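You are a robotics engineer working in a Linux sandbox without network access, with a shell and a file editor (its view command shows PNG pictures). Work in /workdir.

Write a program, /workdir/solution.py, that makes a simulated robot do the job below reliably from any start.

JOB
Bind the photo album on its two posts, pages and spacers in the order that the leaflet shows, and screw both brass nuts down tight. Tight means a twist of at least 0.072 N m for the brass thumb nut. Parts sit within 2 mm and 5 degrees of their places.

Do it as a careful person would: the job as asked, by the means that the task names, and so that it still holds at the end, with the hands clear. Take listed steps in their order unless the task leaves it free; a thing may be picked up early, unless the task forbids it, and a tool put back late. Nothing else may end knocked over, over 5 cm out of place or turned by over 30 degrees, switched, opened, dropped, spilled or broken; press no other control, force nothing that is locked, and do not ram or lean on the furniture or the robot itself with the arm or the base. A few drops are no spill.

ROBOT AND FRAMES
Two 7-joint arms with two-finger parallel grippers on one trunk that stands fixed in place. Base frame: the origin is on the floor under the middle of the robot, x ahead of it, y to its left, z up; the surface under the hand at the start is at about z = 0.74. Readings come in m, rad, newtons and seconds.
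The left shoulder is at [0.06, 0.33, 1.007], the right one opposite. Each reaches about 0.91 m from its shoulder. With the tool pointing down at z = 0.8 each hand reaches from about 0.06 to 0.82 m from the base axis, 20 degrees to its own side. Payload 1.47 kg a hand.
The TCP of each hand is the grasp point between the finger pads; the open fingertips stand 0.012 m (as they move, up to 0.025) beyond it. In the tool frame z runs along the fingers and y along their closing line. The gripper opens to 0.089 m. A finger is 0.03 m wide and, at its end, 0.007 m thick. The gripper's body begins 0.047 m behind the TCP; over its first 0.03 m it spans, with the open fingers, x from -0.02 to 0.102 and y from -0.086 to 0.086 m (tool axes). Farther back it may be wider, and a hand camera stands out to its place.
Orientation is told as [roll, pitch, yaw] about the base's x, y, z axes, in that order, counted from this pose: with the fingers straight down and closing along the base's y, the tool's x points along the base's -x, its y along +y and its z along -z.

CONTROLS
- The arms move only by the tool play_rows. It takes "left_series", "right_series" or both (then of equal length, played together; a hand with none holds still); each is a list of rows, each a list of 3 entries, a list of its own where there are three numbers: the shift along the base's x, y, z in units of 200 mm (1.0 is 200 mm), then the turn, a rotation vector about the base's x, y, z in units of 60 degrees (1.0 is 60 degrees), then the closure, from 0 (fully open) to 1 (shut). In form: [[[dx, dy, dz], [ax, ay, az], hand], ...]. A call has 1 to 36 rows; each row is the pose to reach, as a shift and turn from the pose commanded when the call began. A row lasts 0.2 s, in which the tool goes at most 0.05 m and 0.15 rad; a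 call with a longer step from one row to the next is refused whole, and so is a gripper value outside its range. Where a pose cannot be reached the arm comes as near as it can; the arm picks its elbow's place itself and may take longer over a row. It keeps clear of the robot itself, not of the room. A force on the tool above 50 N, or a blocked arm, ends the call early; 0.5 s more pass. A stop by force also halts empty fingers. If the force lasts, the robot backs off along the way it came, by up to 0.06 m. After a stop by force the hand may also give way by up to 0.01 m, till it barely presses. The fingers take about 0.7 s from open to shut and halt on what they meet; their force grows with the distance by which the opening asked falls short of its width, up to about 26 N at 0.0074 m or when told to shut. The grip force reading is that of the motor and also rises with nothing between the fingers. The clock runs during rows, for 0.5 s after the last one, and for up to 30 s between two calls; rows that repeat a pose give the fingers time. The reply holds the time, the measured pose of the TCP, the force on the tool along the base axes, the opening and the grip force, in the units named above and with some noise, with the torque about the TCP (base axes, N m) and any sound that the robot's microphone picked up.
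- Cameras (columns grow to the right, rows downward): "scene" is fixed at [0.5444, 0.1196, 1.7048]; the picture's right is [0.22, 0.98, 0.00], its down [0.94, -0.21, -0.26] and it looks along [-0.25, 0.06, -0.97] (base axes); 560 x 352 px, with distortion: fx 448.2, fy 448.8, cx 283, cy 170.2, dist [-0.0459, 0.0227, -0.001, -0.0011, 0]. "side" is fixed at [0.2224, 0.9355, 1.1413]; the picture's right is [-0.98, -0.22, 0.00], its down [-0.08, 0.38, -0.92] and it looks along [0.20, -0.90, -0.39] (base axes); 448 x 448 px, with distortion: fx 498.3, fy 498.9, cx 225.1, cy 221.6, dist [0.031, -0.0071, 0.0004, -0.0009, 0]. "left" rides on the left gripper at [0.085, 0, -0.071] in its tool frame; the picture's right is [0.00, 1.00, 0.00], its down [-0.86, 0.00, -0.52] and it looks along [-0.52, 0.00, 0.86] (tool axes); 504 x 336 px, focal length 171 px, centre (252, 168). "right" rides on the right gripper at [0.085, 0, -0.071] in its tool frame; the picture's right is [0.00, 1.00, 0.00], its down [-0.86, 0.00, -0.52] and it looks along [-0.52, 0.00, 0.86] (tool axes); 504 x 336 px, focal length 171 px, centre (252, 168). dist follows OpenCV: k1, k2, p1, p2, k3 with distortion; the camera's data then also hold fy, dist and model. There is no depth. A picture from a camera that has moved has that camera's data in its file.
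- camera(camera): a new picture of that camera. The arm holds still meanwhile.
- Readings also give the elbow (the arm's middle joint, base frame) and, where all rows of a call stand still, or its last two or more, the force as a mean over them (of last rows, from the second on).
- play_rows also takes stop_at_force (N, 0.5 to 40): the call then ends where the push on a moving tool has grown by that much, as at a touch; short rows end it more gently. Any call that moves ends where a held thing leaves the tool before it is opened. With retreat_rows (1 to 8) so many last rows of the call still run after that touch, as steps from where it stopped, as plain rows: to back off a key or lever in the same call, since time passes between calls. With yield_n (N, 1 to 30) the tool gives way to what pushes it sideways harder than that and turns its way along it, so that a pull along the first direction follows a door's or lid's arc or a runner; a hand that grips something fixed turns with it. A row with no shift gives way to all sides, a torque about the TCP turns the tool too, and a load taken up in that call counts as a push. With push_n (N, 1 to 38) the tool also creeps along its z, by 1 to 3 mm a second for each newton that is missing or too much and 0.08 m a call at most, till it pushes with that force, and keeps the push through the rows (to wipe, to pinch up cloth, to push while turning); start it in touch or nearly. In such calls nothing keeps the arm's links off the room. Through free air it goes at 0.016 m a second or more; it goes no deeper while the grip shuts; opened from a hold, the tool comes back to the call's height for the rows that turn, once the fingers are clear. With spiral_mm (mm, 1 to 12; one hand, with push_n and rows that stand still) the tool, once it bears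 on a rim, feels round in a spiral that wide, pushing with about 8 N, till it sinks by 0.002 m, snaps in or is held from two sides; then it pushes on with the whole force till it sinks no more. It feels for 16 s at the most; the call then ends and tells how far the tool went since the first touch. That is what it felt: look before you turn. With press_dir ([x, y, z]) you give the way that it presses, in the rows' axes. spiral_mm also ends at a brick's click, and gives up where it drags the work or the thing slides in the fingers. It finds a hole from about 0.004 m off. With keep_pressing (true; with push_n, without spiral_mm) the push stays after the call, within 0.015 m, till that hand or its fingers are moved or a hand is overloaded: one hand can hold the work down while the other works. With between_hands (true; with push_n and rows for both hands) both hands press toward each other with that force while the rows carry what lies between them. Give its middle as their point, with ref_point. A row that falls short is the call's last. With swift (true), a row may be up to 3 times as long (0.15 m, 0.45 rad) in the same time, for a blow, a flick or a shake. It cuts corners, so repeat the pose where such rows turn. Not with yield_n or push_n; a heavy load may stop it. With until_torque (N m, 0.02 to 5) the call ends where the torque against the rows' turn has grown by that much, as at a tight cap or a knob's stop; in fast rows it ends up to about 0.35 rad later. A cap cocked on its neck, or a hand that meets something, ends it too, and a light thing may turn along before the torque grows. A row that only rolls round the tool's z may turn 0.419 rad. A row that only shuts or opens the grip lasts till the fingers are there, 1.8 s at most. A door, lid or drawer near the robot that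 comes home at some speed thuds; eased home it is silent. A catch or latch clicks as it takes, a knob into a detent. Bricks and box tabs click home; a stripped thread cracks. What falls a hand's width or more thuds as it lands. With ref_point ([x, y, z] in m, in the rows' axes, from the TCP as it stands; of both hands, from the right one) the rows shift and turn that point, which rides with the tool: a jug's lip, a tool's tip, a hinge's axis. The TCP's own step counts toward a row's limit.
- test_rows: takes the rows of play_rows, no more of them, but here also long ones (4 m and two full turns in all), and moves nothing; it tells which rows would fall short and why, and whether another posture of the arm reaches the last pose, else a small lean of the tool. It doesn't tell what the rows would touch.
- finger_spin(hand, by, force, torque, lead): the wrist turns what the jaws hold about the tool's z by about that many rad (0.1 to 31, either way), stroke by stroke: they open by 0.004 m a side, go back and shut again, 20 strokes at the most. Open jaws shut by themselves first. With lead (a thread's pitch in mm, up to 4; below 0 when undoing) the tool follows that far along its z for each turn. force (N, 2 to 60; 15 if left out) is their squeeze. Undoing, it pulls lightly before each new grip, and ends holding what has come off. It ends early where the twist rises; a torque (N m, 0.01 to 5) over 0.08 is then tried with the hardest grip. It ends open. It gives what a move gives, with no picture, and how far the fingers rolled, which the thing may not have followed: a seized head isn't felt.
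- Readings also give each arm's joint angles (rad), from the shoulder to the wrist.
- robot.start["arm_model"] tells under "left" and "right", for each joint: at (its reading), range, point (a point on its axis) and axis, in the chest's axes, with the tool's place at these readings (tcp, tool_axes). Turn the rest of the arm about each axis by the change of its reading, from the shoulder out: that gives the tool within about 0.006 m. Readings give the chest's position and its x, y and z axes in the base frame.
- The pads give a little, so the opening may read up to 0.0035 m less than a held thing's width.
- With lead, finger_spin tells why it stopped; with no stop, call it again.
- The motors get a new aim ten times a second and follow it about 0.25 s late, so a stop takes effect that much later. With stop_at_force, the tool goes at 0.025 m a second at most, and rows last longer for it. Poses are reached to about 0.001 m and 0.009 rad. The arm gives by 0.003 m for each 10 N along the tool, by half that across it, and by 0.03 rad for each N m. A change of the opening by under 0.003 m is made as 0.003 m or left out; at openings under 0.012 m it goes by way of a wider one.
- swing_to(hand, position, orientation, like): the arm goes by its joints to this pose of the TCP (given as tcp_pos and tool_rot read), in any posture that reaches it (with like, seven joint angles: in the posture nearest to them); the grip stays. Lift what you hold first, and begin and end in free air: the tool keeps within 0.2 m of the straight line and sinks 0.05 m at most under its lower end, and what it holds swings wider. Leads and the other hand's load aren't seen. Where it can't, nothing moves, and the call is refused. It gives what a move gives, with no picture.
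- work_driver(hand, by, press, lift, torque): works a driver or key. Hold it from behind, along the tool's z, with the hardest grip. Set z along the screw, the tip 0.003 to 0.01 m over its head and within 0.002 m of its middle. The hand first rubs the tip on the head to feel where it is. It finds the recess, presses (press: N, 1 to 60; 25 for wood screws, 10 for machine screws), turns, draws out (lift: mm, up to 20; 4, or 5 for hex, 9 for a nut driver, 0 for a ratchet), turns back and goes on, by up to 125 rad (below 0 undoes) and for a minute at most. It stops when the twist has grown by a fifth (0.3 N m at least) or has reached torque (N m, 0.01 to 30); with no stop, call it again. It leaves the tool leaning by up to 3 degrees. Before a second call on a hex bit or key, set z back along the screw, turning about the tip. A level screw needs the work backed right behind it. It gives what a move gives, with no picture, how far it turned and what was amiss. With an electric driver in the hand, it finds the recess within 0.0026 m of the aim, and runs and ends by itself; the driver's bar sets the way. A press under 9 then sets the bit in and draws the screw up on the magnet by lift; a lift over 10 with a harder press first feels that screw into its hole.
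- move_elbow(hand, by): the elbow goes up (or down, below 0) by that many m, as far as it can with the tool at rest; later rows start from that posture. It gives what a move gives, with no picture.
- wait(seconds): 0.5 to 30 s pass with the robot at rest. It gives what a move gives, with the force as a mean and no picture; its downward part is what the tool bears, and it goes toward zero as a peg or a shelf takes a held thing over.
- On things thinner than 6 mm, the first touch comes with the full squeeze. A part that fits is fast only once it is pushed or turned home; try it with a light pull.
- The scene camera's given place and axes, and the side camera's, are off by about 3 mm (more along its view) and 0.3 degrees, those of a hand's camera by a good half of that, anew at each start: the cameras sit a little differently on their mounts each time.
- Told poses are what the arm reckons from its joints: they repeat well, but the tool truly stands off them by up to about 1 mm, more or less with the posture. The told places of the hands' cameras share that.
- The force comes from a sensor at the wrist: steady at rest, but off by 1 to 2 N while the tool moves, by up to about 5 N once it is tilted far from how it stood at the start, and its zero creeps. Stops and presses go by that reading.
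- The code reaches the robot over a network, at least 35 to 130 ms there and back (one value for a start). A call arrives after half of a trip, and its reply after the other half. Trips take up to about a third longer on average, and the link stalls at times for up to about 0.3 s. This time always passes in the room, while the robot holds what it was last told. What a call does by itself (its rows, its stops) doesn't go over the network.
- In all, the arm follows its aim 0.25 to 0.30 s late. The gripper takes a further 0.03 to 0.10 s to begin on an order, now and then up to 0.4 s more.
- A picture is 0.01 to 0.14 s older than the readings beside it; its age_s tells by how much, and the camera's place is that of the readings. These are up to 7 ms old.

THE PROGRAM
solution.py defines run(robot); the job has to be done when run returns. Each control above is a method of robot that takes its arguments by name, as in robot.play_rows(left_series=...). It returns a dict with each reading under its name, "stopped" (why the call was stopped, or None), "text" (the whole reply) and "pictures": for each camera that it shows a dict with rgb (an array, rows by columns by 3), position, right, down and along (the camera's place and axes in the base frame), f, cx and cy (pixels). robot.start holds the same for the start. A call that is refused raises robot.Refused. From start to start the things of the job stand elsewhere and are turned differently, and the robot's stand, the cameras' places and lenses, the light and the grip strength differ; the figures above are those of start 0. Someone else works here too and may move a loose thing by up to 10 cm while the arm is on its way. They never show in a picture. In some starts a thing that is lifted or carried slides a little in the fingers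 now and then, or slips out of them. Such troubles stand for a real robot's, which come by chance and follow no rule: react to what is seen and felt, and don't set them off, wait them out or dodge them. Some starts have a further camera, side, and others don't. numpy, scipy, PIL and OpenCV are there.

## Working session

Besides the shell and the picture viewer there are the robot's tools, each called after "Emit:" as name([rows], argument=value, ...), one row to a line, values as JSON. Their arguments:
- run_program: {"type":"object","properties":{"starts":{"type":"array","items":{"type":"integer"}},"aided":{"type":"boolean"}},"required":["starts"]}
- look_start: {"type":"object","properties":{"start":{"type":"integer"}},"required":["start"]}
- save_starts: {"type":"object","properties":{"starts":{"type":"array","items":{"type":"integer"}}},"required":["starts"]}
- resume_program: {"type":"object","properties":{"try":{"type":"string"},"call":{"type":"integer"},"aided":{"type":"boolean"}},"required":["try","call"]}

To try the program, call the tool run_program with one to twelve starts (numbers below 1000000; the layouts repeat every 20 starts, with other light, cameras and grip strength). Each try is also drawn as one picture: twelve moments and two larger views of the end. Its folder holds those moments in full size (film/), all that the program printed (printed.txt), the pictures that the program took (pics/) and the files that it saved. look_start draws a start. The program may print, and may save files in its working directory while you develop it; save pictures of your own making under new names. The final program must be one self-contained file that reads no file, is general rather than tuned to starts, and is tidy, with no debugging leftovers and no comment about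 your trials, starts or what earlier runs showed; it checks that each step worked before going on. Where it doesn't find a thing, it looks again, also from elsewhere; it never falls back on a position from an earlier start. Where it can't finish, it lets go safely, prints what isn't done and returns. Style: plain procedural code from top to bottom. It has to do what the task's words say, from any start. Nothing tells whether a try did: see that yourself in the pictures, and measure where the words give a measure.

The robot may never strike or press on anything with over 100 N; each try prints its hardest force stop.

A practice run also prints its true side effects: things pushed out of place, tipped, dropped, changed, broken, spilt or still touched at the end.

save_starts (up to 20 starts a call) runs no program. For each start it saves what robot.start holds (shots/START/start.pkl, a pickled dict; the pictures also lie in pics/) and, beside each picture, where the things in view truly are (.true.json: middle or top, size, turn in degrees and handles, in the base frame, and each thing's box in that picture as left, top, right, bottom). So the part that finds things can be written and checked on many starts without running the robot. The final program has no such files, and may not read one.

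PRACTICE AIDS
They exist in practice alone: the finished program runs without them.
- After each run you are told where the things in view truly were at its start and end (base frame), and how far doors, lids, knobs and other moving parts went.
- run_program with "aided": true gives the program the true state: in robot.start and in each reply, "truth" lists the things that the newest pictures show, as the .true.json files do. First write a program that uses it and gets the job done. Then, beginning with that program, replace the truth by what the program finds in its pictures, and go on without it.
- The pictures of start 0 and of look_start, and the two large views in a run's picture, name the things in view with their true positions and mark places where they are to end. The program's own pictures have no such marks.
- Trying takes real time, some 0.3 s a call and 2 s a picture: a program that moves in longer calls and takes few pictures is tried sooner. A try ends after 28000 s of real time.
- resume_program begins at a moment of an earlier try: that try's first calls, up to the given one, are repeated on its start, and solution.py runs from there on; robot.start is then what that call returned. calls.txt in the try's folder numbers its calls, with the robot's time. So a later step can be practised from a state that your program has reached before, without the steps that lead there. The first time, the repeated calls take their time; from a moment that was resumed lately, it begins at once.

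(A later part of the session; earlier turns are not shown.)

View /workdir/tmp/scene0.png

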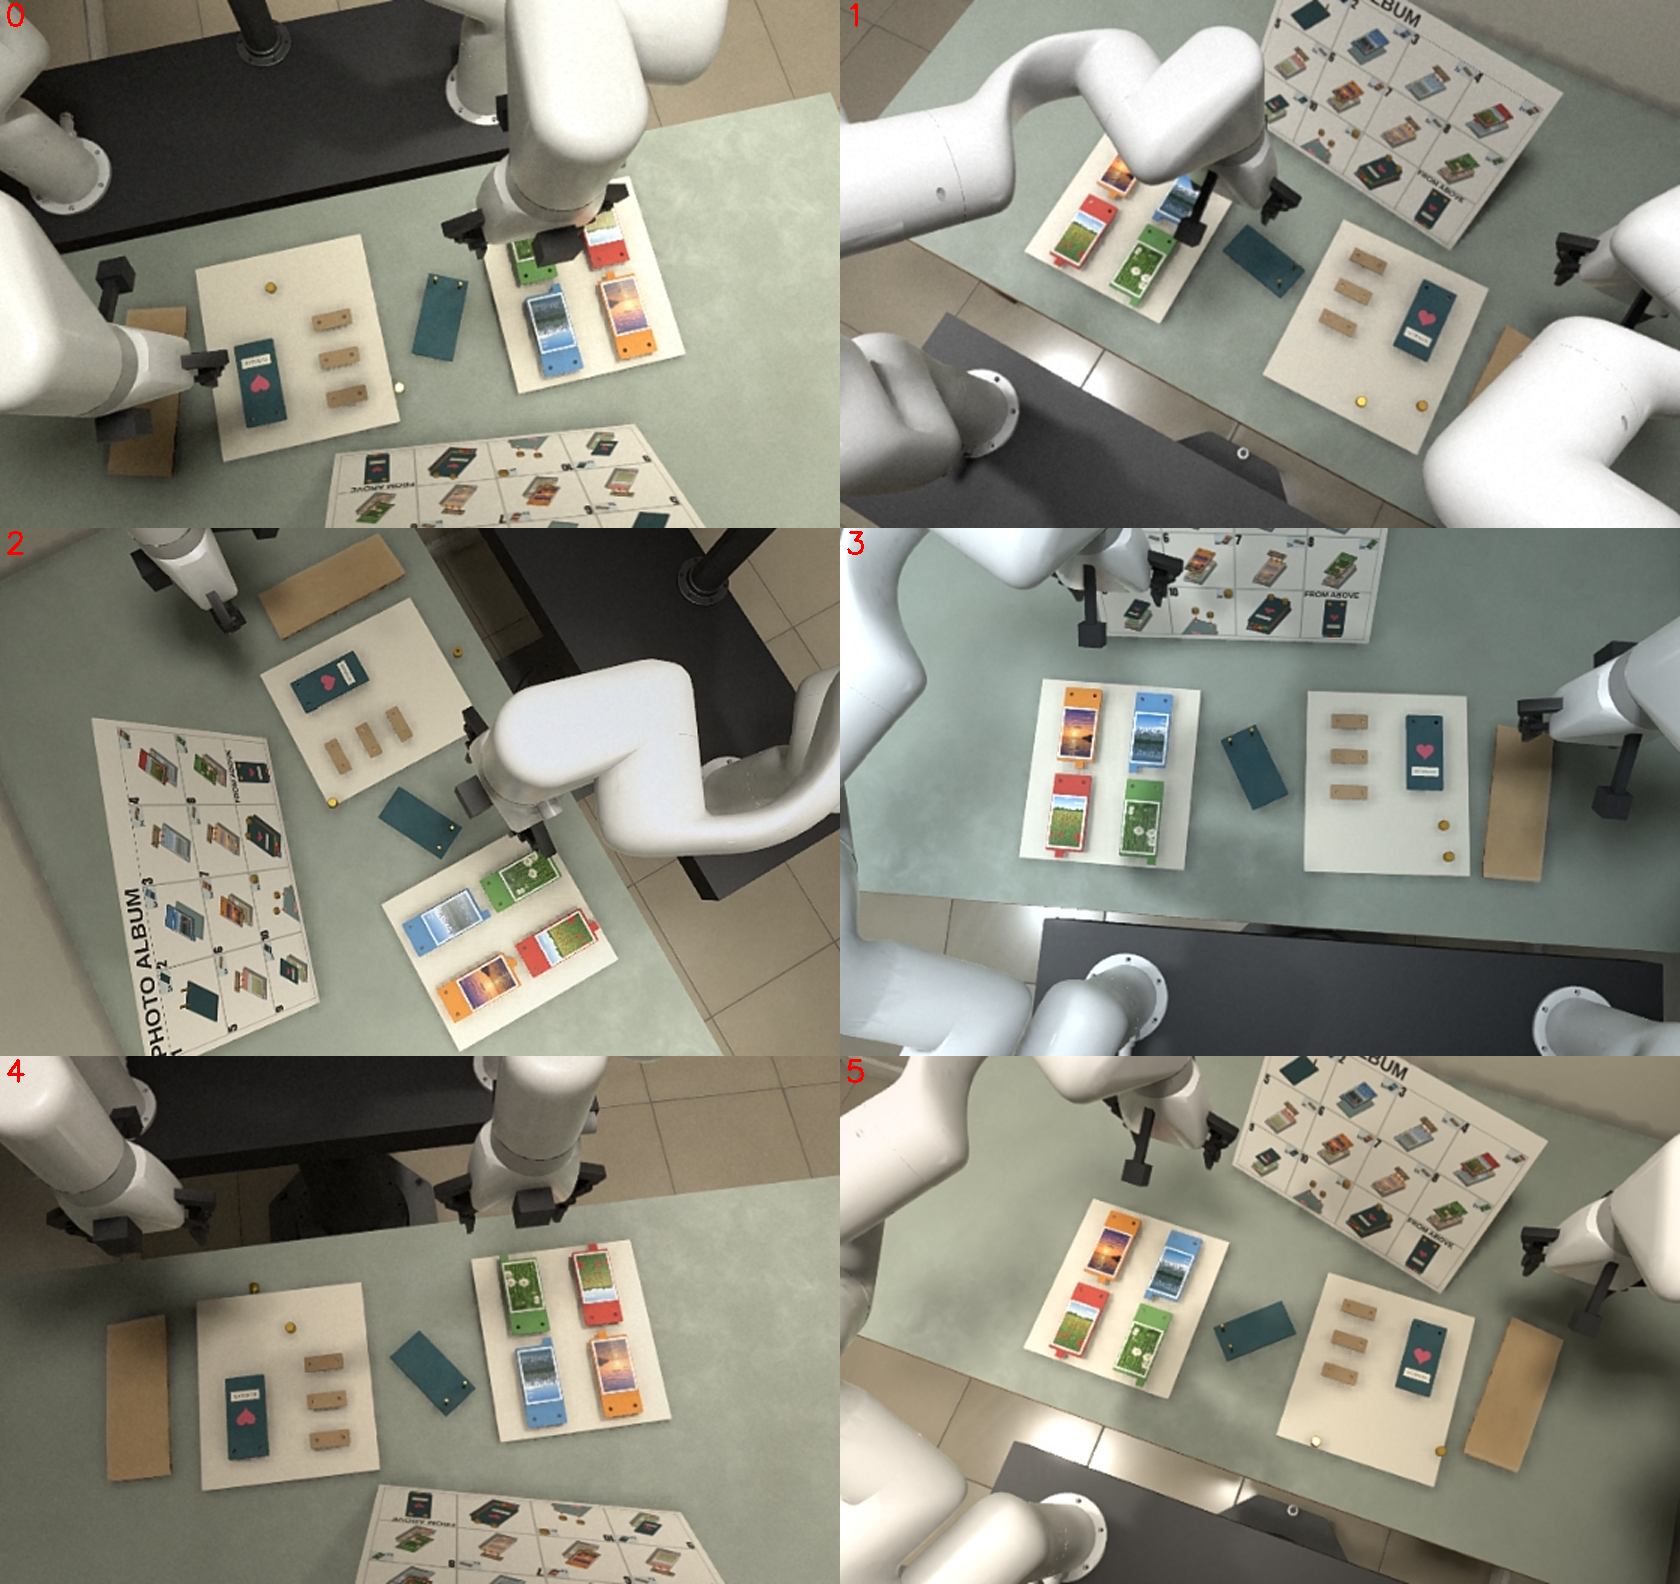

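View /workdir/tmp/scene1.png

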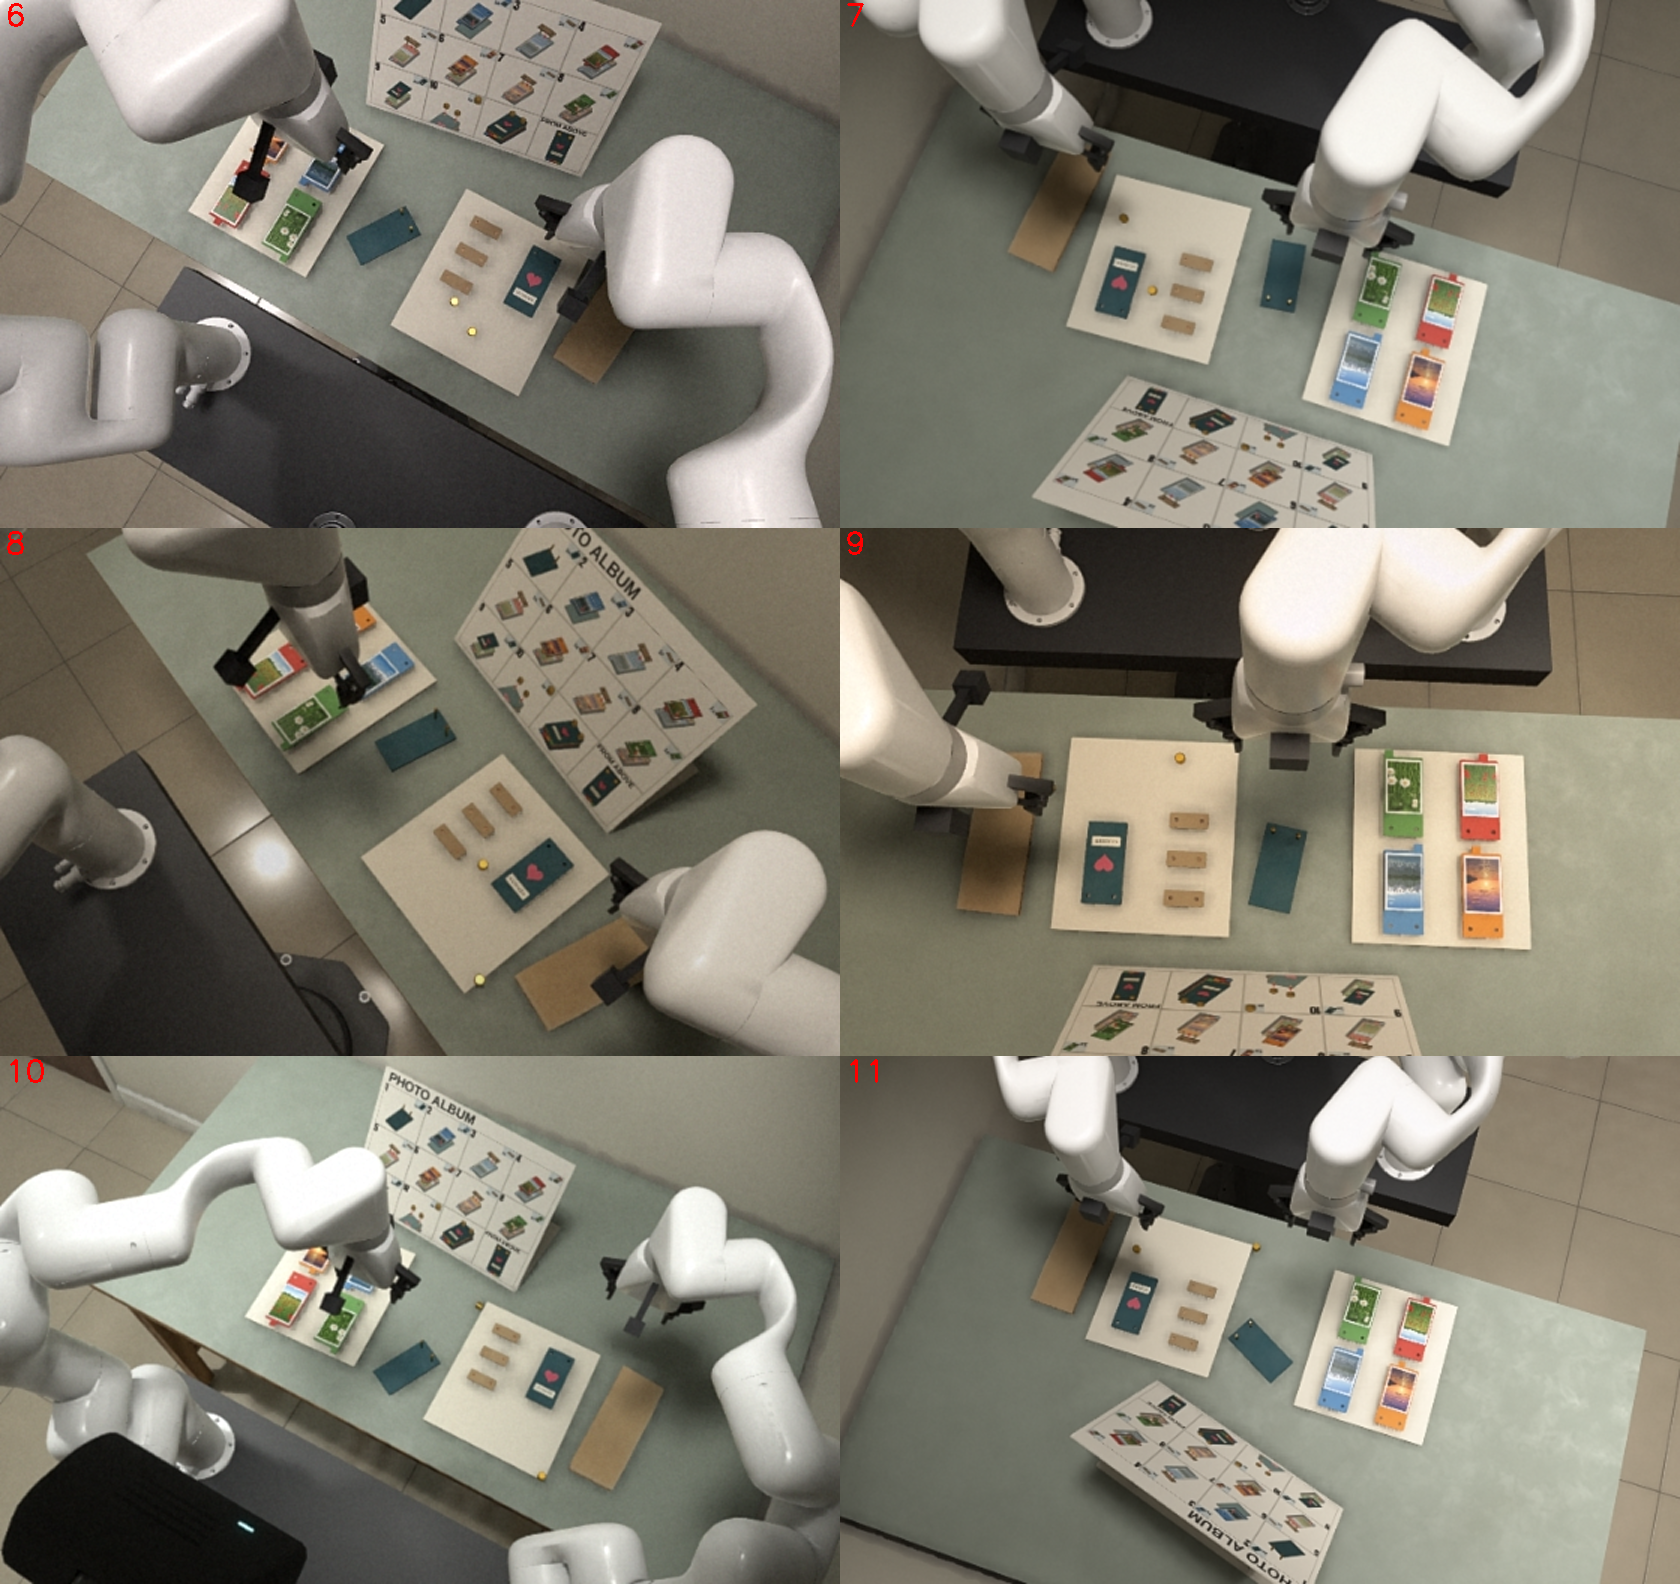

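View /workdir/tmp/scene2.png

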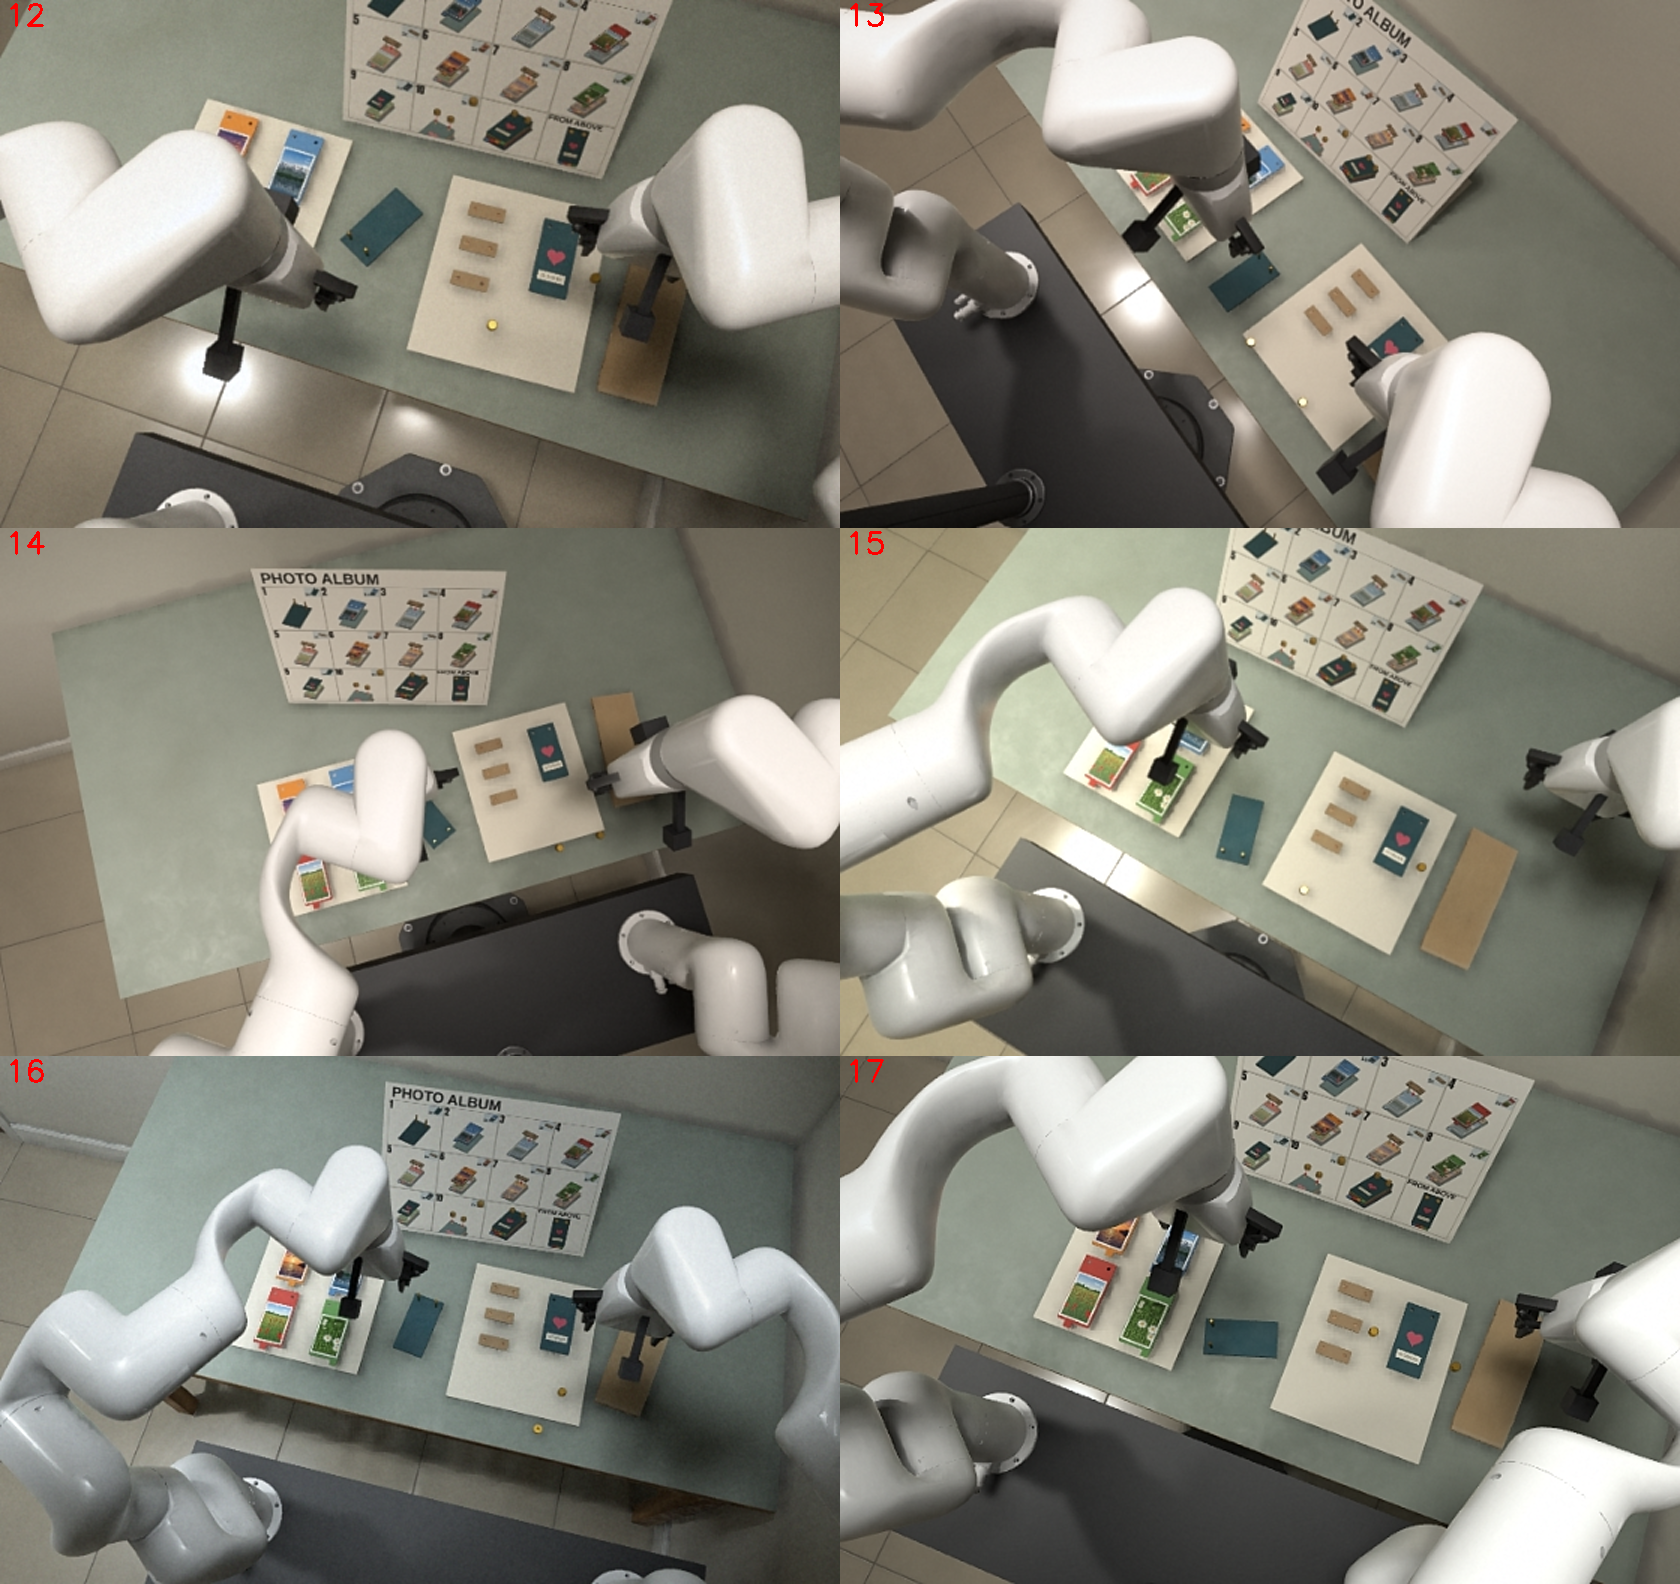

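```bash
cd /workdir; cat > tmp/tr.py <<'E'
import pickle,json
def load(i): return pickle.load(open(f'/workdir/shots/{i}/start.pkl','rb'))
def truth(i):
    s=load(i);T={}
    for c in s['pictures']:
        for k,t in enumerate(json.load(open(f'/workdir/shots/{i}/pics/000_{c}.true.json'))['things']):
            T[(t['name'],tuple(t['centre']))]=t
    return [T[k] for k in sorted(T)]
if __name__=='__main__':
  for i in range(20):
    T=truth(i)
    def g(n): return [ (*t['centre'][:2],t['yaw']) for t in T if t['name']==n]
    print(i,'back',g('album back'),'cb',g('album cover board'),'pb',g('album page board'),'lf',g('photo album leaflet'),'lake',g('lake page'))
    print('      nuts',[(t['centre'],t['tilt'],t['yaw']) for t in T if 'nut' in t['name']], set(t['name'] for t in T)-set(t['name'] for t in truth(0)),len(T))
E
python3 tmp/tr.py
```

```text
0 back [(0.398, 0.178, 65.0)] cb [(0.39, -0.035, -90.0)] pb [(0.39, 0.385, -90.0)] lf [(0.675, 0.189, -97.0)] lake [(0.453, 0.33, -90.0)]
      nuts [([0.304, -0.053, 0.754], 0, -146.0), ([0.484, 0.099, 0.746], 0, -150.0)] set() 15
1 back [(0.465, 0.07, 167.0)] cb [(0.446, -0.137, -90.0)] pb [(0.44, 0.285, -90.0)] lf [(0.744, 0.009, -99.0)] lake [(0.503, 0.23, -90.0)]
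      nuts [([0.337, -0.159, 0.754], 0, 176.0), ([0.372, -0.239, 0.754], 0, 34.0)] set() 15
2 back [(0.516, 0.128, 28.0)] cb [(0.49, -0.085, -90.0)] pb [(0.49, 0.335, -90.0)] lf [(0.817, 0.067, -106.0)] lake [(0.553, 0.28, -90.0)]
      nuts [([0.328, -0.087, 0.746], 180, 35.0), ([0.621, 0.036, 0.754], 0, -89.0)] set() 15
3 back [(0.415, 0.168, -61.0)] cb [(0.407, -0.036, -88.0)] pb [(0.39, 0.385, -90.0)] lf [(0.713, 0.217, -87.0)] lake [(0.453, 0.33, -90.0)]
      nuts [([0.299, -0.132, 0.754], 0, -87.0), ([0.346, -0.123, 0.754], 0, 176.0)] set() 15
4 back [(0.567, 0.129, -54.0)] cb [(0.554, -0.086, -91.0)] pb [(0.54, 0.335, -90.0)] lf [(0.855, 0.218, -103.0)] lake [(0.603, 0.28, -90.0)]
      nuts [([0.403, -0.121, 0.747], 87, -81.0), ([0.475, -0.07, 0.754], 0, -179.0)] set() 15
5 back [(0.45, 0.171, 42.0)] cb [(0.446, -0.039, -89.0)] pb [(0.44, 0.385, -90.0)] lf [(0.757, 0.08, -105.0)] lake [(0.503, 0.33, -90.0)]
      nuts [([0.314, 0.024, 0.754], 0, -80.0), ([0.361, -0.16, 0.754], 0, -138.0)] set() 15
6 back [(0.383, 0.179, -123.0)] cb [(0.39, -0.035, -90.0)] pb [(0.39, 0.385, -90.0)] lf [(0.712, 0.139, -81.0)] lake [(0.453, 0.33, -90.0)]
      nuts [([0.308, -0.039, 0.754], 0, -5.0), ([0.339, 0.012, 0.754], 0, 92.0)] set() 15
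7 back [(0.442, 0.12, -83.0)] cb [(0.491, -0.086, -87.0)] pb [(0.49, 0.335, -90.0)] lf [(0.776, 0.136, -89.0)] lake [(0.553, 0.28, -90.0)]
      nuts [([0.432, -0.174, 0.754], 0, -129.0), ([0.536, -0.083, 0.754], 0, 169.0)] set() 15
8 back [(0.535, 0.196, -98.0)] cb [(0.49, -0.035, -90.0)] pb [(0.49, 0.385, -90.0)] lf [(0.784, 0.092, -94.0)] lake [(0.553, 0.33, -90.0)]
      nuts [([0.378, -0.158, 0.754], 0, -140.0), ([0.487, -0.033, 0.754], 0, 131.0)] set() 15
9 back [(0.48, 0.055, 80.0)] cb [(0.44, -0.135, -90.0)] pb [(0.44, 0.285, -90.0)] lf [(0.72, 0.016, -89.0)] lake [(0.503, 0.23, -90.0)]
      nuts [([0.328, -0.095, 0.754], 0, 142.0), ([0.379, -0.282, 0.746], 180, -167.0)] set() 15
10 back [(0.379, 0.067, -118.0)] cb [(0.44, -0.135, -90.0)] pb [(0.463, 0.289, -87.0)] lf [(0.745, 0.147, -97.0)] lake [(0.529, 0.237, -87.0)]
      nuts [([0.305, -0.252, 0.754], 0, -122.0), ([0.563, 0.001, 0.747], 87, 7.0)] set() 15
11 back [(0.548, 0.169, 151.0)] cb [(0.49, -0.035, -90.0)] pb [(0.49, 0.385, -90.0)] lf [] lake [(0.553, 0.33, -90.0)]
      nuts [([0.352, 0.098, 0.746], 0, 16.0), ([0.43, -0.126, 0.754], 0, 15.0)] set() 14
12 back [(0.56, 0.223, 62.0)] cb [(0.538, 0.011, -87.0)] pb [(0.54, 0.435, -90.0)] lf [(0.819, 0.135, -87.0)] lake [(0.603, 0.38, -90.0)]
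      nuts [([0.463, 0.021, 0.754], 0, 135.0), ([0.576, -0.107, 0.754], 0, 64.0)] set() 15
13 back [(0.413, 0.068, -91.0)] cb [(0.49, -0.135, -90.0)] pb [(0.49, 0.285, -90.0)] lf [] lake [(0.553, 0.23, -90.0)]
      nuts [([0.353, -0.032, 0.754], 0, -152.0), ([0.36, -0.166, 0.754], 0, -66.0)] set() 14
14 back [(0.423, 0.039, 114.0)] cb [(0.44, -0.185, -90.0)] pb [(0.44, 0.235, -90.0)] lf [(0.767, 0.028, -106.0)] lake [(0.503, 0.18, -90.0)]
      nuts [([0.29, -0.208, 0.746], 0, -121.0), ([0.293, -0.297, 0.746], 0, 26.0)] set() 15
15 back [(0.367, 0.122, 105.0)] cb [(0.44, -0.085, -90.0)] pb [(0.44, 0.335, -90.0)] lf [(0.778, 0.158, -89.0)] lake [(0.503, 0.28, -90.0)]
      nuts [([0.326, -0.029, 0.754], 0, -95.0), ([0.461, -0.192, 0.754], 0, 126.0)] set() 15
16 back [(0.475, 0.123, -98.0)] cb [(0.49, -0.085, -90.0)] pb [(0.49, 0.335, -90.0)] lf [(0.776, 0.051, -86.0)] lake [(0.553, 0.28, -90.0)]
      nuts [([0.327, -0.137, 0.746], 180, 146.0), ([0.405, -0.168, 0.754], 0, 60.0)] set() 15
17 back [(0.341, 0.025, 18.0)] cb [(0.39, -0.185, -90.0)] pb [(0.39, 0.235, -90.0)] lf [(0.716, -0.04, -90.0)] lake [(0.453, 0.18, -90.0)]
      nuts [([0.42, -0.32, 0.746], 0, 138.0), ([0.426, -0.175, 0.754], 0, -164.0)] set() 15
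18 back [(0.418, 0.17, 56.0)] cb [(0.499, -0.04, -92.0)] pb [(0.49, 0.385, -90.0)] lf [] lake [(0.553, 0.33, -90.0)]
      nuts [([0.364, 0.086, 0.754], 0, 27.0), ([0.438, 0.043, 0.754], 0, -11.0)] set() 14
19 back [(0.438, 0.122, -19.0)] cb [(0.39, -0.085, -90.0)] pb [(0.39, 0.335, -90.0)] lf [(0.672, 0.159, -87.0)] lake [(0.453, 0.28, -90.0)]
      nuts [([0.292, -0.232, 0.746], 180, 34.0), ([0.349, -0.151, 0.754], 0, 134.0)] set() 15
```

Emit:
look_start(start=4)

```text
clock: 0.0
left_tcp_pos: [0.4644, 0.2273, 1.0469]
left_tool_rot: [0.0, 0.0, 0.001]
left_ft_force: [0.0, 0.0, 0.0]
left_wrist_torque: [0.0, 0.0, 0.0]
left_width: 0.0889
left_grasp_force: 0.1
left_joint angles: [1.241, -0.34, -0.852, 2.026, -0.26, 1.353, -2.665]
left_elbow: [0.076, 0.405, 1.295]
right_tcp_pos: [0.4324, -0.164, 1.0273]
right_tool_rot: [-0.002, 0.0, 0.002]
right_ft_force: [0.0, 0.0, 0.0]
right_wrist_torque: [0.0, 0.0, 0.0]
right_width: 0.0889
right_grasp_force: 0.1
right_joint angles: [1.445, -0.4, -0.874, 2.105, -0.316, 1.314, -2.449]
right_elbow: [0.0901, -0.4181, 1.29]
chest position: [0.0002, 0.0001, 1.007]
chest axes: [[1.0, 0.0004, 0.0], [-0.0004, 1.0, 0.0], [0.0, 0.0, 1.0]]
pictures: runs/002_start4/pics/000_scene.png, runs/002_start4/pics/000_right.png, runs/002_start4/pics/000_left.png, runs/002_start4/pics/000_side.png
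```

View /workdir/runs/002_start4/pics/000_scene.png

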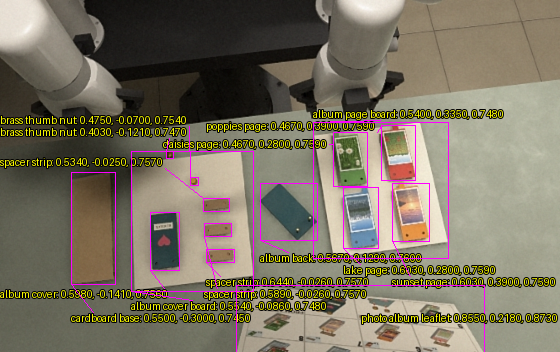

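```bash
cd /workdir; cat > tmp/z.py <<'E'
import pickle,cv2,numpy as np
def load(i): return pickle.load(open(f'/workdir/shots/{i}/start.pkl','rb'))
s=load(4)
a=cv2.resize(s['pictures']['side']['rgb'],None,fx=2.5,fy=2.5,interpolation=cv2.INTER_CUBIC)
cv2.imwrite('tmp/a.png',a[...,::-1])
E
python3 tmp/z.py
```

```text
(no output)
```

View /workdir/tmp/a.png

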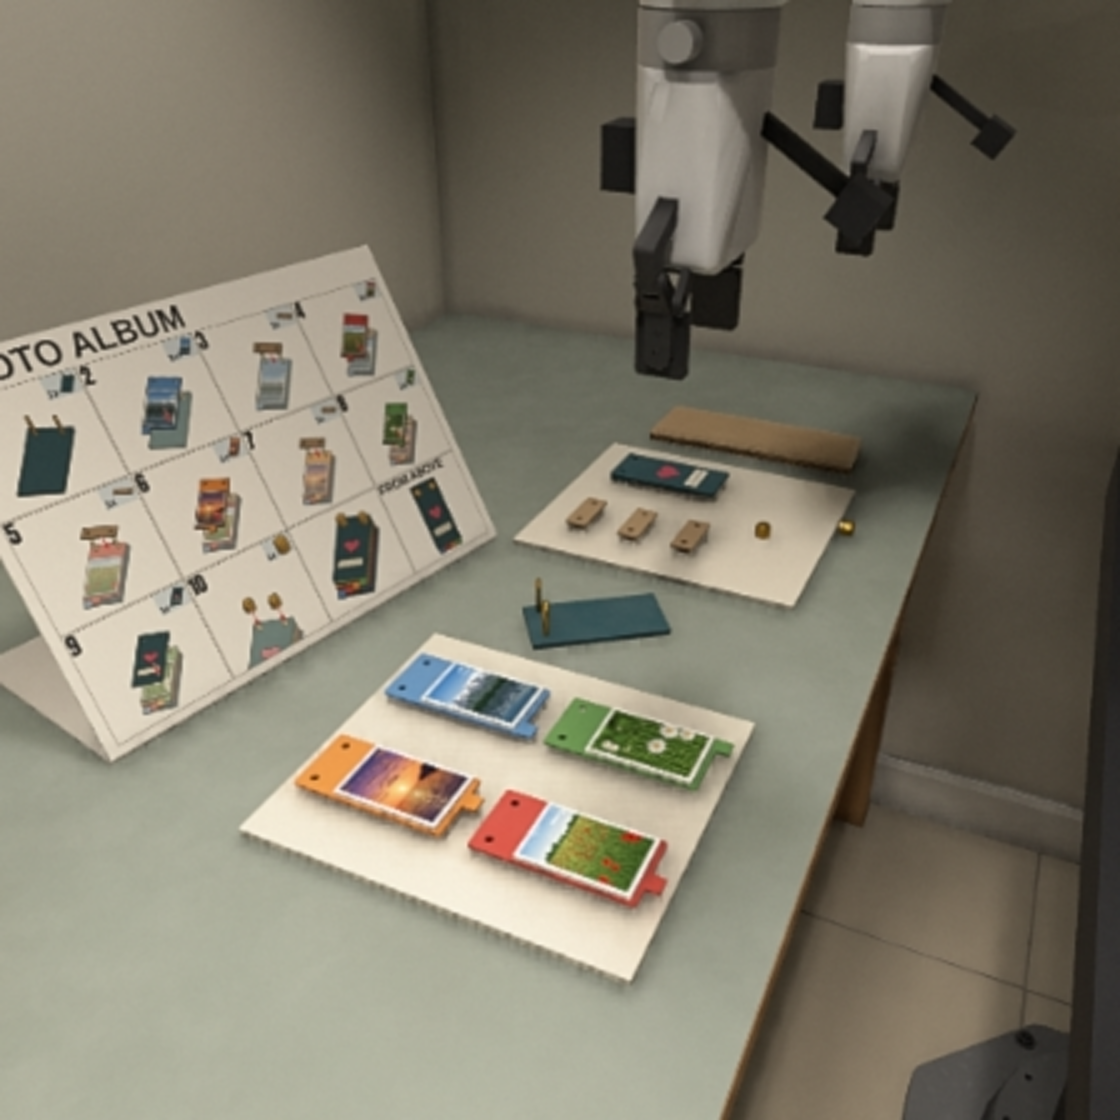

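```bash
cd /workdir; mkdir -p dev; cat > dev/base.py <<'E'
import numpy as np, cv2, pickle, time
from scipy.spatial.transform import Rotation as Rot
R0=np.diag([-1.,1,-1])
S={}
def rot_of(rpy): return Rot.from_euler('xyz',rpy).as_matrix()@R0
def down(yaw=0,pitch=0,roll=0): return rot_of([roll,pitch,yaw])
def upd(r):
    S.update({k:v for k,v in r.items() if k!='pictures'}); return r
def pose(h): return np.array(S[h+'_tcp_pos']),rot_of(S[h+'_tool_rot'])
GR={'left':0.,'right':0.}
def move(robot,h,p=None,R=None,grip=None,step=0.04,rstep=0.14,hold=1,**kw):
    p0,Ra=pose(h)
    p=p0 if p is None else np.array(p,float); R=Ra if R is None else R
    if grip is not None: GR[h]=grip
    d=p-p0; w=Rot.from_matrix(R@Ra.T).as_rotvec()
    n=max(1,int(np.ceil(max(np.linalg.norm(d)/step,np.linalg.norm(w)/rstep))))
    rows=[[(d*k/n/0.2).tolist(),(w*k/n/(np.pi/3)).tolist(),GR[h]] for k in range(1,n+1)]
    rows+= [rows[-1]]*hold
    return upd(getattr(robot,'play_rows')(**{h+'_series':rows},**kw))
PICS=[]
def snap(robot,c,tag=''):
    r=upd(robot.camera(camera=c)); pic=r['pictures'][c]
    PICS.append(dict(tag=tag,cam=c,pic=pic,state=dict(S)))
    pickle.dump(PICS,open('pics.pkl','wb'))
    return pic
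def find(tr,name): return [t for t in tr if t['name']==name]
E
cat dev/base.py > solution.py; cat >> solution.py <<'E'
def run(robot):
    upd(robot.start); tr=robot.start['truth']
    print(type(tr),tr)
    tr=tr['things'] if isinstance(tr,dict) else tr
    b=np.array(find(tr,'album back')[0]['centre'])
    lf=find(tr,'photo album leaflet')[0]
    t=time.time()
    r=move(robot,'right',[0.40,-0.3,0.95]); print(r['text'],r.keys(),list(r['pictures']),time.time()-t)
    c=np.array(lf['centre'])
    r=move(robot,'left',[c[0]-0.2,c[1],0.98],down(0,-0.5)); print(r['text'])
    snap(robot,'left','leaf')
    for dy in (0.1,-0.1):
      for z in (0.97,0.88):
        r=move(robot,'left',[c[0]-0.13-(0.97-z)*0.7,c[1]+dy,z+0.03],down(0,-0.35)); print(r['text'])
        snap(robot,'left','leaf')
    r=move(robot,'left',[b[0]+0.03,b[1],0.82],down()); print(r['text'])
    snap(robot,'left','back')
    for n in ('lake page','daisies page'):
        p=np.array(find(tr,n)[0]['centre'])
        r=move(robot,'left',[p[0]+0.03,p[1],0.80],down()); print(r['text'])
        snap(robot,'left',n)
    move(robot,'left',[0.4,0.4,0.95],down())
    for t in find(tr,'brass thumb nut')+find(tr,'album cover')+find(tr,'spacer strip')[:1]:
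        p=np.array(t['centre'])
        r=move(robot,'right',[p[0]+0.02,p[1],0.83],down()); 
        r=move(robot,'right',[p[0]+0.04,p[1],0.785],down()); print(r['text'])
        t0=time.time(); snap(robot,'right',t['name']); print(time.time()-t0)
        r=move(robot,'right',[p[0]+0.02,p[1],0.83],down()); 
    print(S['text'])
E
```

```text
(no output)
```

Emit:
run_program(starts=[4], aided=true)

```text
start 4: the program ran to its end; ended at 37 s after 34 calls; force stops 0; side effects: none; picture: runs/003_start4/film.png
truly, at the start (base frame, m): album back middle [0.567, 0.129, 0.76], turned -54.0 degrees; lake page middle [0.603, 0.28, 0.759], turned -90.0 degrees; spacer strip middle [0.644, -0.026, 0.757], turned -91.0 degrees; poppies page middle [0.467, 0.39, 0.759], turned -90.0 degrees; spacer strip middle [0.589, -0.026, 0.757], turned -91.0 degrees; sunset page middle [0.603, 0.39, 0.759], turned -90.0 degrees; spacer strip middle [0.534, -0.025, 0.757], turned -91.0 degrees; daisies page middle [0.467, 0.28, 0.759], turned -90.0 degrees; album cover middle [0.598, -0.141, 0.756], turned -91.0 degrees; brass thumb nut middle [0.403, -0.121, 0.747], turned -81.0 degrees; brass thumb nut middle [0.475, -0.07, 0.754], turned -179.0 degrees; album cover board middle [0.554, -0.086, 0.748], turned -91.0 degrees; album page board middle [0.54, 0.335, 0.748], turned -90.0 degrees; cardboard base middle [0.55, -0.3, 0.745], turned 95.0 degrees; photo album leaflet middle [0.855, 0.218, 0.873], turned -103.0 degrees
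truly, at the end (base frame, m): album back middle [0.567, 0.129, 0.76], turned -54.0 degrees; lake page middle [0.603, 0.28, 0.759], turned -90.0 degrees; spacer strip middle [0.644, -0.026, 0.757], turned -91.0 degrees; poppies page middle [0.467, 0.39, 0.759], turned -90.0 degrees; spacer strip middle [0.589, -0.026, 0.757], turned -91.0 degrees; sunset page middle [0.603, 0.39, 0.759], turned -90.0 degrees; spacer strip middle [0.534, -0.025, 0.757], turned -91.0 degrees; daisies page middle [0.467, 0.28, 0.759], turned -90.0 degrees; album cover middle [0.598, -0.141, 0.756], turned -91.0 degrees; brass thumb nut middle [0.403, -0.121, 0.747], turned -81.0 degrees; brass thumb nut middle [0.475, -0.07, 0.754], turned -179.0 degrees; album cover board middle [0.554, -0.086, 0.748], turned -91.0 degrees; album page board middle [0.54, 0.335, 0.748], turned -90.0 degrees; photo album leaflet middle [0.855, 0.218, 0.873], turned -103.0 degrees; cardboard base middle [0.55, -0.3, 0.745], turned 95.0 degrees
 [[1.0, 0.0, 0.0], [0.0, 1.0, 0.0], [0.0, 0.0, 1.0]]
stops so far: 1
0.5797019004821777
clock: 32.1
left_tcp_pos: [0.4003, 0.3998, 0.95]
left_tool_rot: [0.0, -0.004, 0.0]
left_ft_force: [0.1, -0.1, 0.0]
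left_wrist_torque: [0.01, 0.03, 0.0]
left_width: 0.0889
left_grasp_force: 0.0
left_joint angles: [-1.92, 1.117, 2.079, 2.4, -0.906, 1.541, -2.552]
left_elbow: [0.0171, 0.5829, 1.1581]
right_tcp_pos: [0.6381, -0.1412, 0.7846]
right_tool_rot: [-0.004, -0.004, 0.002]
right_ft_force: [-0.2, -0.1, -0.1]
right_wrist_torque: [0.02, -0.03, 0.0]
right_width: 0.0889
right_grasp_force: 0.0
right_joint angles: [0.607, 0.714, -0.356, 1.614, 0.298, 0.864, -3.007]
right_elbow: [0.2592, -0.2139, 1.1961]
right joints allow a turn about the tool's z of: [6.283, -0.698]
chest position: [0.0002, 0.0001, 1.007]
chest axes: [[1.0, 0.0, 0.0], [0.0, 1.0, 0.0], [0.0, 0.0, 1.0]]
stops so far: 1
0.6288180351257324
clock: 36.2
left_tcp_pos: [0.4002, 0.3998, 0.95]
left_tool_rot: [0.002, -0.004, 0.0]
left_ft_force: [0.0, -0.2, -0.3]
left_wrist_torque: [0.03, 0.01, 0.0]
left_width: 0.0889
left_grasp_force: 0.1
left_joint angles: [-1.92, 1.117, 2.079, 2.4, -0.906, 1.541, -2.552]
left_elbow: [0.0171, 0.5829, 1.1581]
right_tcp_pos: [0.6836, -0.0262, 0.7843]
right_tool_rot: [0.002, 0.0, -0.004]
right_ft_force: [0.1, -0.1, -0.2]
right_wrist_torque: [0.01, 0.01, 0.0]
right_width: 0.0889
right_grasp_force: 0.0
right_joint angles: [0.583, 1.035, -0.244, 1.012, 0.234, 1.119, -2.786]
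right_elbow: [0.2991, -0.1869, 1.1132]
right joints allow a turn about the tool's z of: [6.109, -0.349]
chest position: [0.0002, 0.0001, 1.007]
chest axes: [[1.0, 0.0, 0.0], [0.0, 1.0, 0.0], [0.0, 0.0, 1.0]]
stops so far: 1
1.0584502220153809
clock: 37.5
left_tcp_pos: [0.4003, 0.3999, 0.9501]
left_tool_rot: [0.0, -0.004, 0.0]
left_ft_force: [-0.2, 0.0, -0.6]
left_wrist_torque: [-0.01, -0.02, 0.0]
left_width: 0.0889
left_grasp_force: 0.1
left_joint angles: [-1.92, 1.117, 2.079, 2.4, -0.906, 1.541, -2.552]
left_elbow: [0.0171, 0.5829, 1.1581]
right_tcp_pos: [0.6643, -0.0256, 0.8313]
right_tool_rot: [0.002, 0.0, 0.007]
right_ft_force: [-0.1, 0.0, 0.2]
right_wrist_torque: [0.01, -0.03, 0.0]
right_width: 0.0889
right_grasp_force: 0.1
right_joint angles: [0.613, 0.885, -0.244, 1.141, 0.209, 1.136, -2.78]
right_elbow: [0.2792, -0.191, 1.1531]
right joints allow a turn about the tool's z of: [6.109, -0.349]
chest position: [0.0002, 0.0001, 1.007]
chest axes: [[1.0, 0.0, 0.0], [0.0, 1.0, 0.0], [0.0, 0.0, 1.0]]
stops so far: 1
```

```bash
cd /workdir; ls -R runs/003_start4; cat runs/003_start4/calls.txt | head -20; grep -v -e chest -e elbow -e torque -e "_width" -e grasp_f runs/003_start4/printed.txt | cut -c1-300 | head -70
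```

```text
runs/003_start4:
calls.txt
film
film.png
pics
pics.pkl
printed.txt
solution.py

runs/003_start4/film:
00_0s.png
01_6s.png
02_6s.png
03_11s.png
04_20s.png
05_20s.png
06_25s.png
07_25s.png
08_31s.png
09_36s.png
10_36s.png
11_37s.png

runs/003_start4/pics:
000_left.json
000_left.png
000_right.json
000_right.png
000_scene.json
000_scene.png
000_side.json
000_side.png
003_left.json
003_left.png
006_left.json
006_left.png
008_left.json
008_left.png
010_left.json
010_left.png
013_left.json
013_left.png
015_left.json
015_left.png
017_left.json
017_left.png
019_left.json
019_left.png
024_right.json
024_right.png
029_right.json
029_right.png
034_right.json
034_right.png
039_right.json
039_right.png
1 2.2 s play_rows
2 4.3 s play_rows
3 4.3 s camera
4 6.0 s play_rows
5 6.1 s camera
6 7.5 s play_rows
7 7.5 s camera
8 9.7 s play_rows
9 9.7 s camera
10 11.1 s play_rows
11 11.1 s camera
12 12.5 s play_rows
13 12.6 s camera
14 14.3 s play_rows
15 14.4 s camera
16 15.9 s play_rows
17 16.0 s camera
18 19.7 s play_rows
19 21.6 s play_rows
20 22.8 s play_rows
<class 'list'> [{'name': 'album back', 'centre': [0.567, 0.129, 0.76], 'size': [0.06, 0.12, 0.04], 'yaw': -54.0, 'tilt': 0, 'foot_top_z': [0.74, 0.78]}, {'name': 'lake page', 'centre': [0.603, 0.28, 0.759], 'size': [0.056, 0.126, 0.006], 'yaw': -90.0, 'tilt': 0, 'foot_top_z': [0.756, 0.761]}, {'name
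clock: 2.2
left_tcp_pos: [0.4646, 0.2266, 1.0469]
left_tool_rot: [0.0, 0.0, 0.001]
left_ft_force: [0.3, -0.5, -0.2]
left_joint angles: [1.241, -0.339, -0.852, 2.025, -0.26, 1.353, -2.665]
right_tcp_pos: [0.4096, -0.259, 0.9719]
right_tool_rot: [-0.004, 0.002, 0.004]
right_ft_force: [-0.1, 0.3, 0.0]
right_joint angles: [1.183, -0.602, -0.836, 2.381, -0.464, 1.232, -2.534]
right joints allow a turn about the tool's z of: [6.109, -1.047]
the right forearm leant on something, up to 25 N
stops so far: 1
clock: 4.3
left_tcp_pos: [0.6552, 0.2183, 0.9808]
left_tool_rot: [0.001, -0.501, -0.003]
left_ft_force: [-1.0, 0.9, 0.1]
left_joint angles: [1.103, 0.244, -0.939, 2.012, 0.187, 0.497, -3.06]
right_tcp_pos: [0.4096, -0.2591, 0.9719]
right_tool_rot: [-0.004, 0.0, 0.004]
right_ft_force: [-0.2, -0.2, 0.1]
right_joint angles: [1.183, -0.604, -0.836, 2.382, -0.466, 1.232, -2.534]
left joints allow a turn about the tool's z of: [0.0, -6.283]
stops so far: 1
clock: 6.0
left_tcp_pos: [0.7249, 0.3179, 0.9991]
left_tool_rot: [0.002, -0.347, 0.002]
left_ft_force: [-0.6, 0.4, -0.2]
left_joint angles: [-0.122, 0.403, 0.175, 1.541, -0.105, 0.859, -3.058]
right_tcp_pos: [0.4097, -0.2587, 0.972]
right_tool_rot: [-0.004, 0.0, 0.004]
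right_ft_force: [-0.1, -0.1, 0.3]
right_joint angles: [1.185, -0.604, -0.836, 2.381, -0.466, 1.232, -2.534]
left joints allow a turn about the tool's z of: [0.0, -6.283]
stops so far: 1
clock: 7.5
left_tcp_pos: [0.6615, 0.3182, 0.91]
left_tool_rot: [0.0, -0.354, 0.002]
left_ft_force: [-1.1, 0.6, 0.6]
left_joint angles: [-0.15, 0.284, 0.18, 1.981, -0.11, 0.527, -3.04]
right_tcp_pos: [0.4096, -0.2588, 0.972]
right_tool_rot: [-0.004, 0.0, 0.004]
right_ft_force: [-0.1, 0.0, 0.0]
right_joint angles: [1.185, -0.604, -0.836, 2.381, -0.466, 1.232, -2.534]
left joints allow a turn about the tool's z of: [0.0, -6.283]
stops so far: 1
clock: 9.7
left_tcp_pos: [0.7248, 0.1172, 1.0006]
left_tool_rot: [-0.002, -0.351, -0.003]
left_ft_force: [-0.7, 0.6, -0.3]
left_joint angles: [0.183, 0.55, 0.222, 1.316, -0.281, 0.97, -2.669]
right_tcp_pos: [0.4096, -0.2589, 0.972]
right_tool_rot: [-0.004, 0.0, 0.004]
right_ft_force: [-0.1, 0.2, 0.1]
right_joint angles: [1.185, -0.604, -0.836, 2.381, -0.466, 1.232, -2.534]
left joints allow a turn about the tool's z of: [0.524, -6.283]
stops so far: 1
clock: 11.1
left_tcp_pos: [0.6625, 0.1183, 0.9096]
left_tool_rot: [-0.002, -0.351, -0.003]
left_ft_force: [-0.5, 0.8, 0.2]
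left_joint angles: [0.175, 0.415, 0.213, 1.78, -0.34, 0.648, -2.548]
right_tcp_pos: [0.4096, -0.2588, 0.972]
right_tool_rot: [-0.004, 0.0, 0.004]
right_ft_force: [-0.2, 0.0, 0.1]
right_joint angles: [1.185, -0.604, -0.836, 2.381, -0.466, 1.232, -2.534]
left joints allow a turn about the tool's z of: [0.698, -6.283]
stops so far: 1
clock: 12.5
left_tcp_pos: [0.5963, 0.1287, 0.8202]
```

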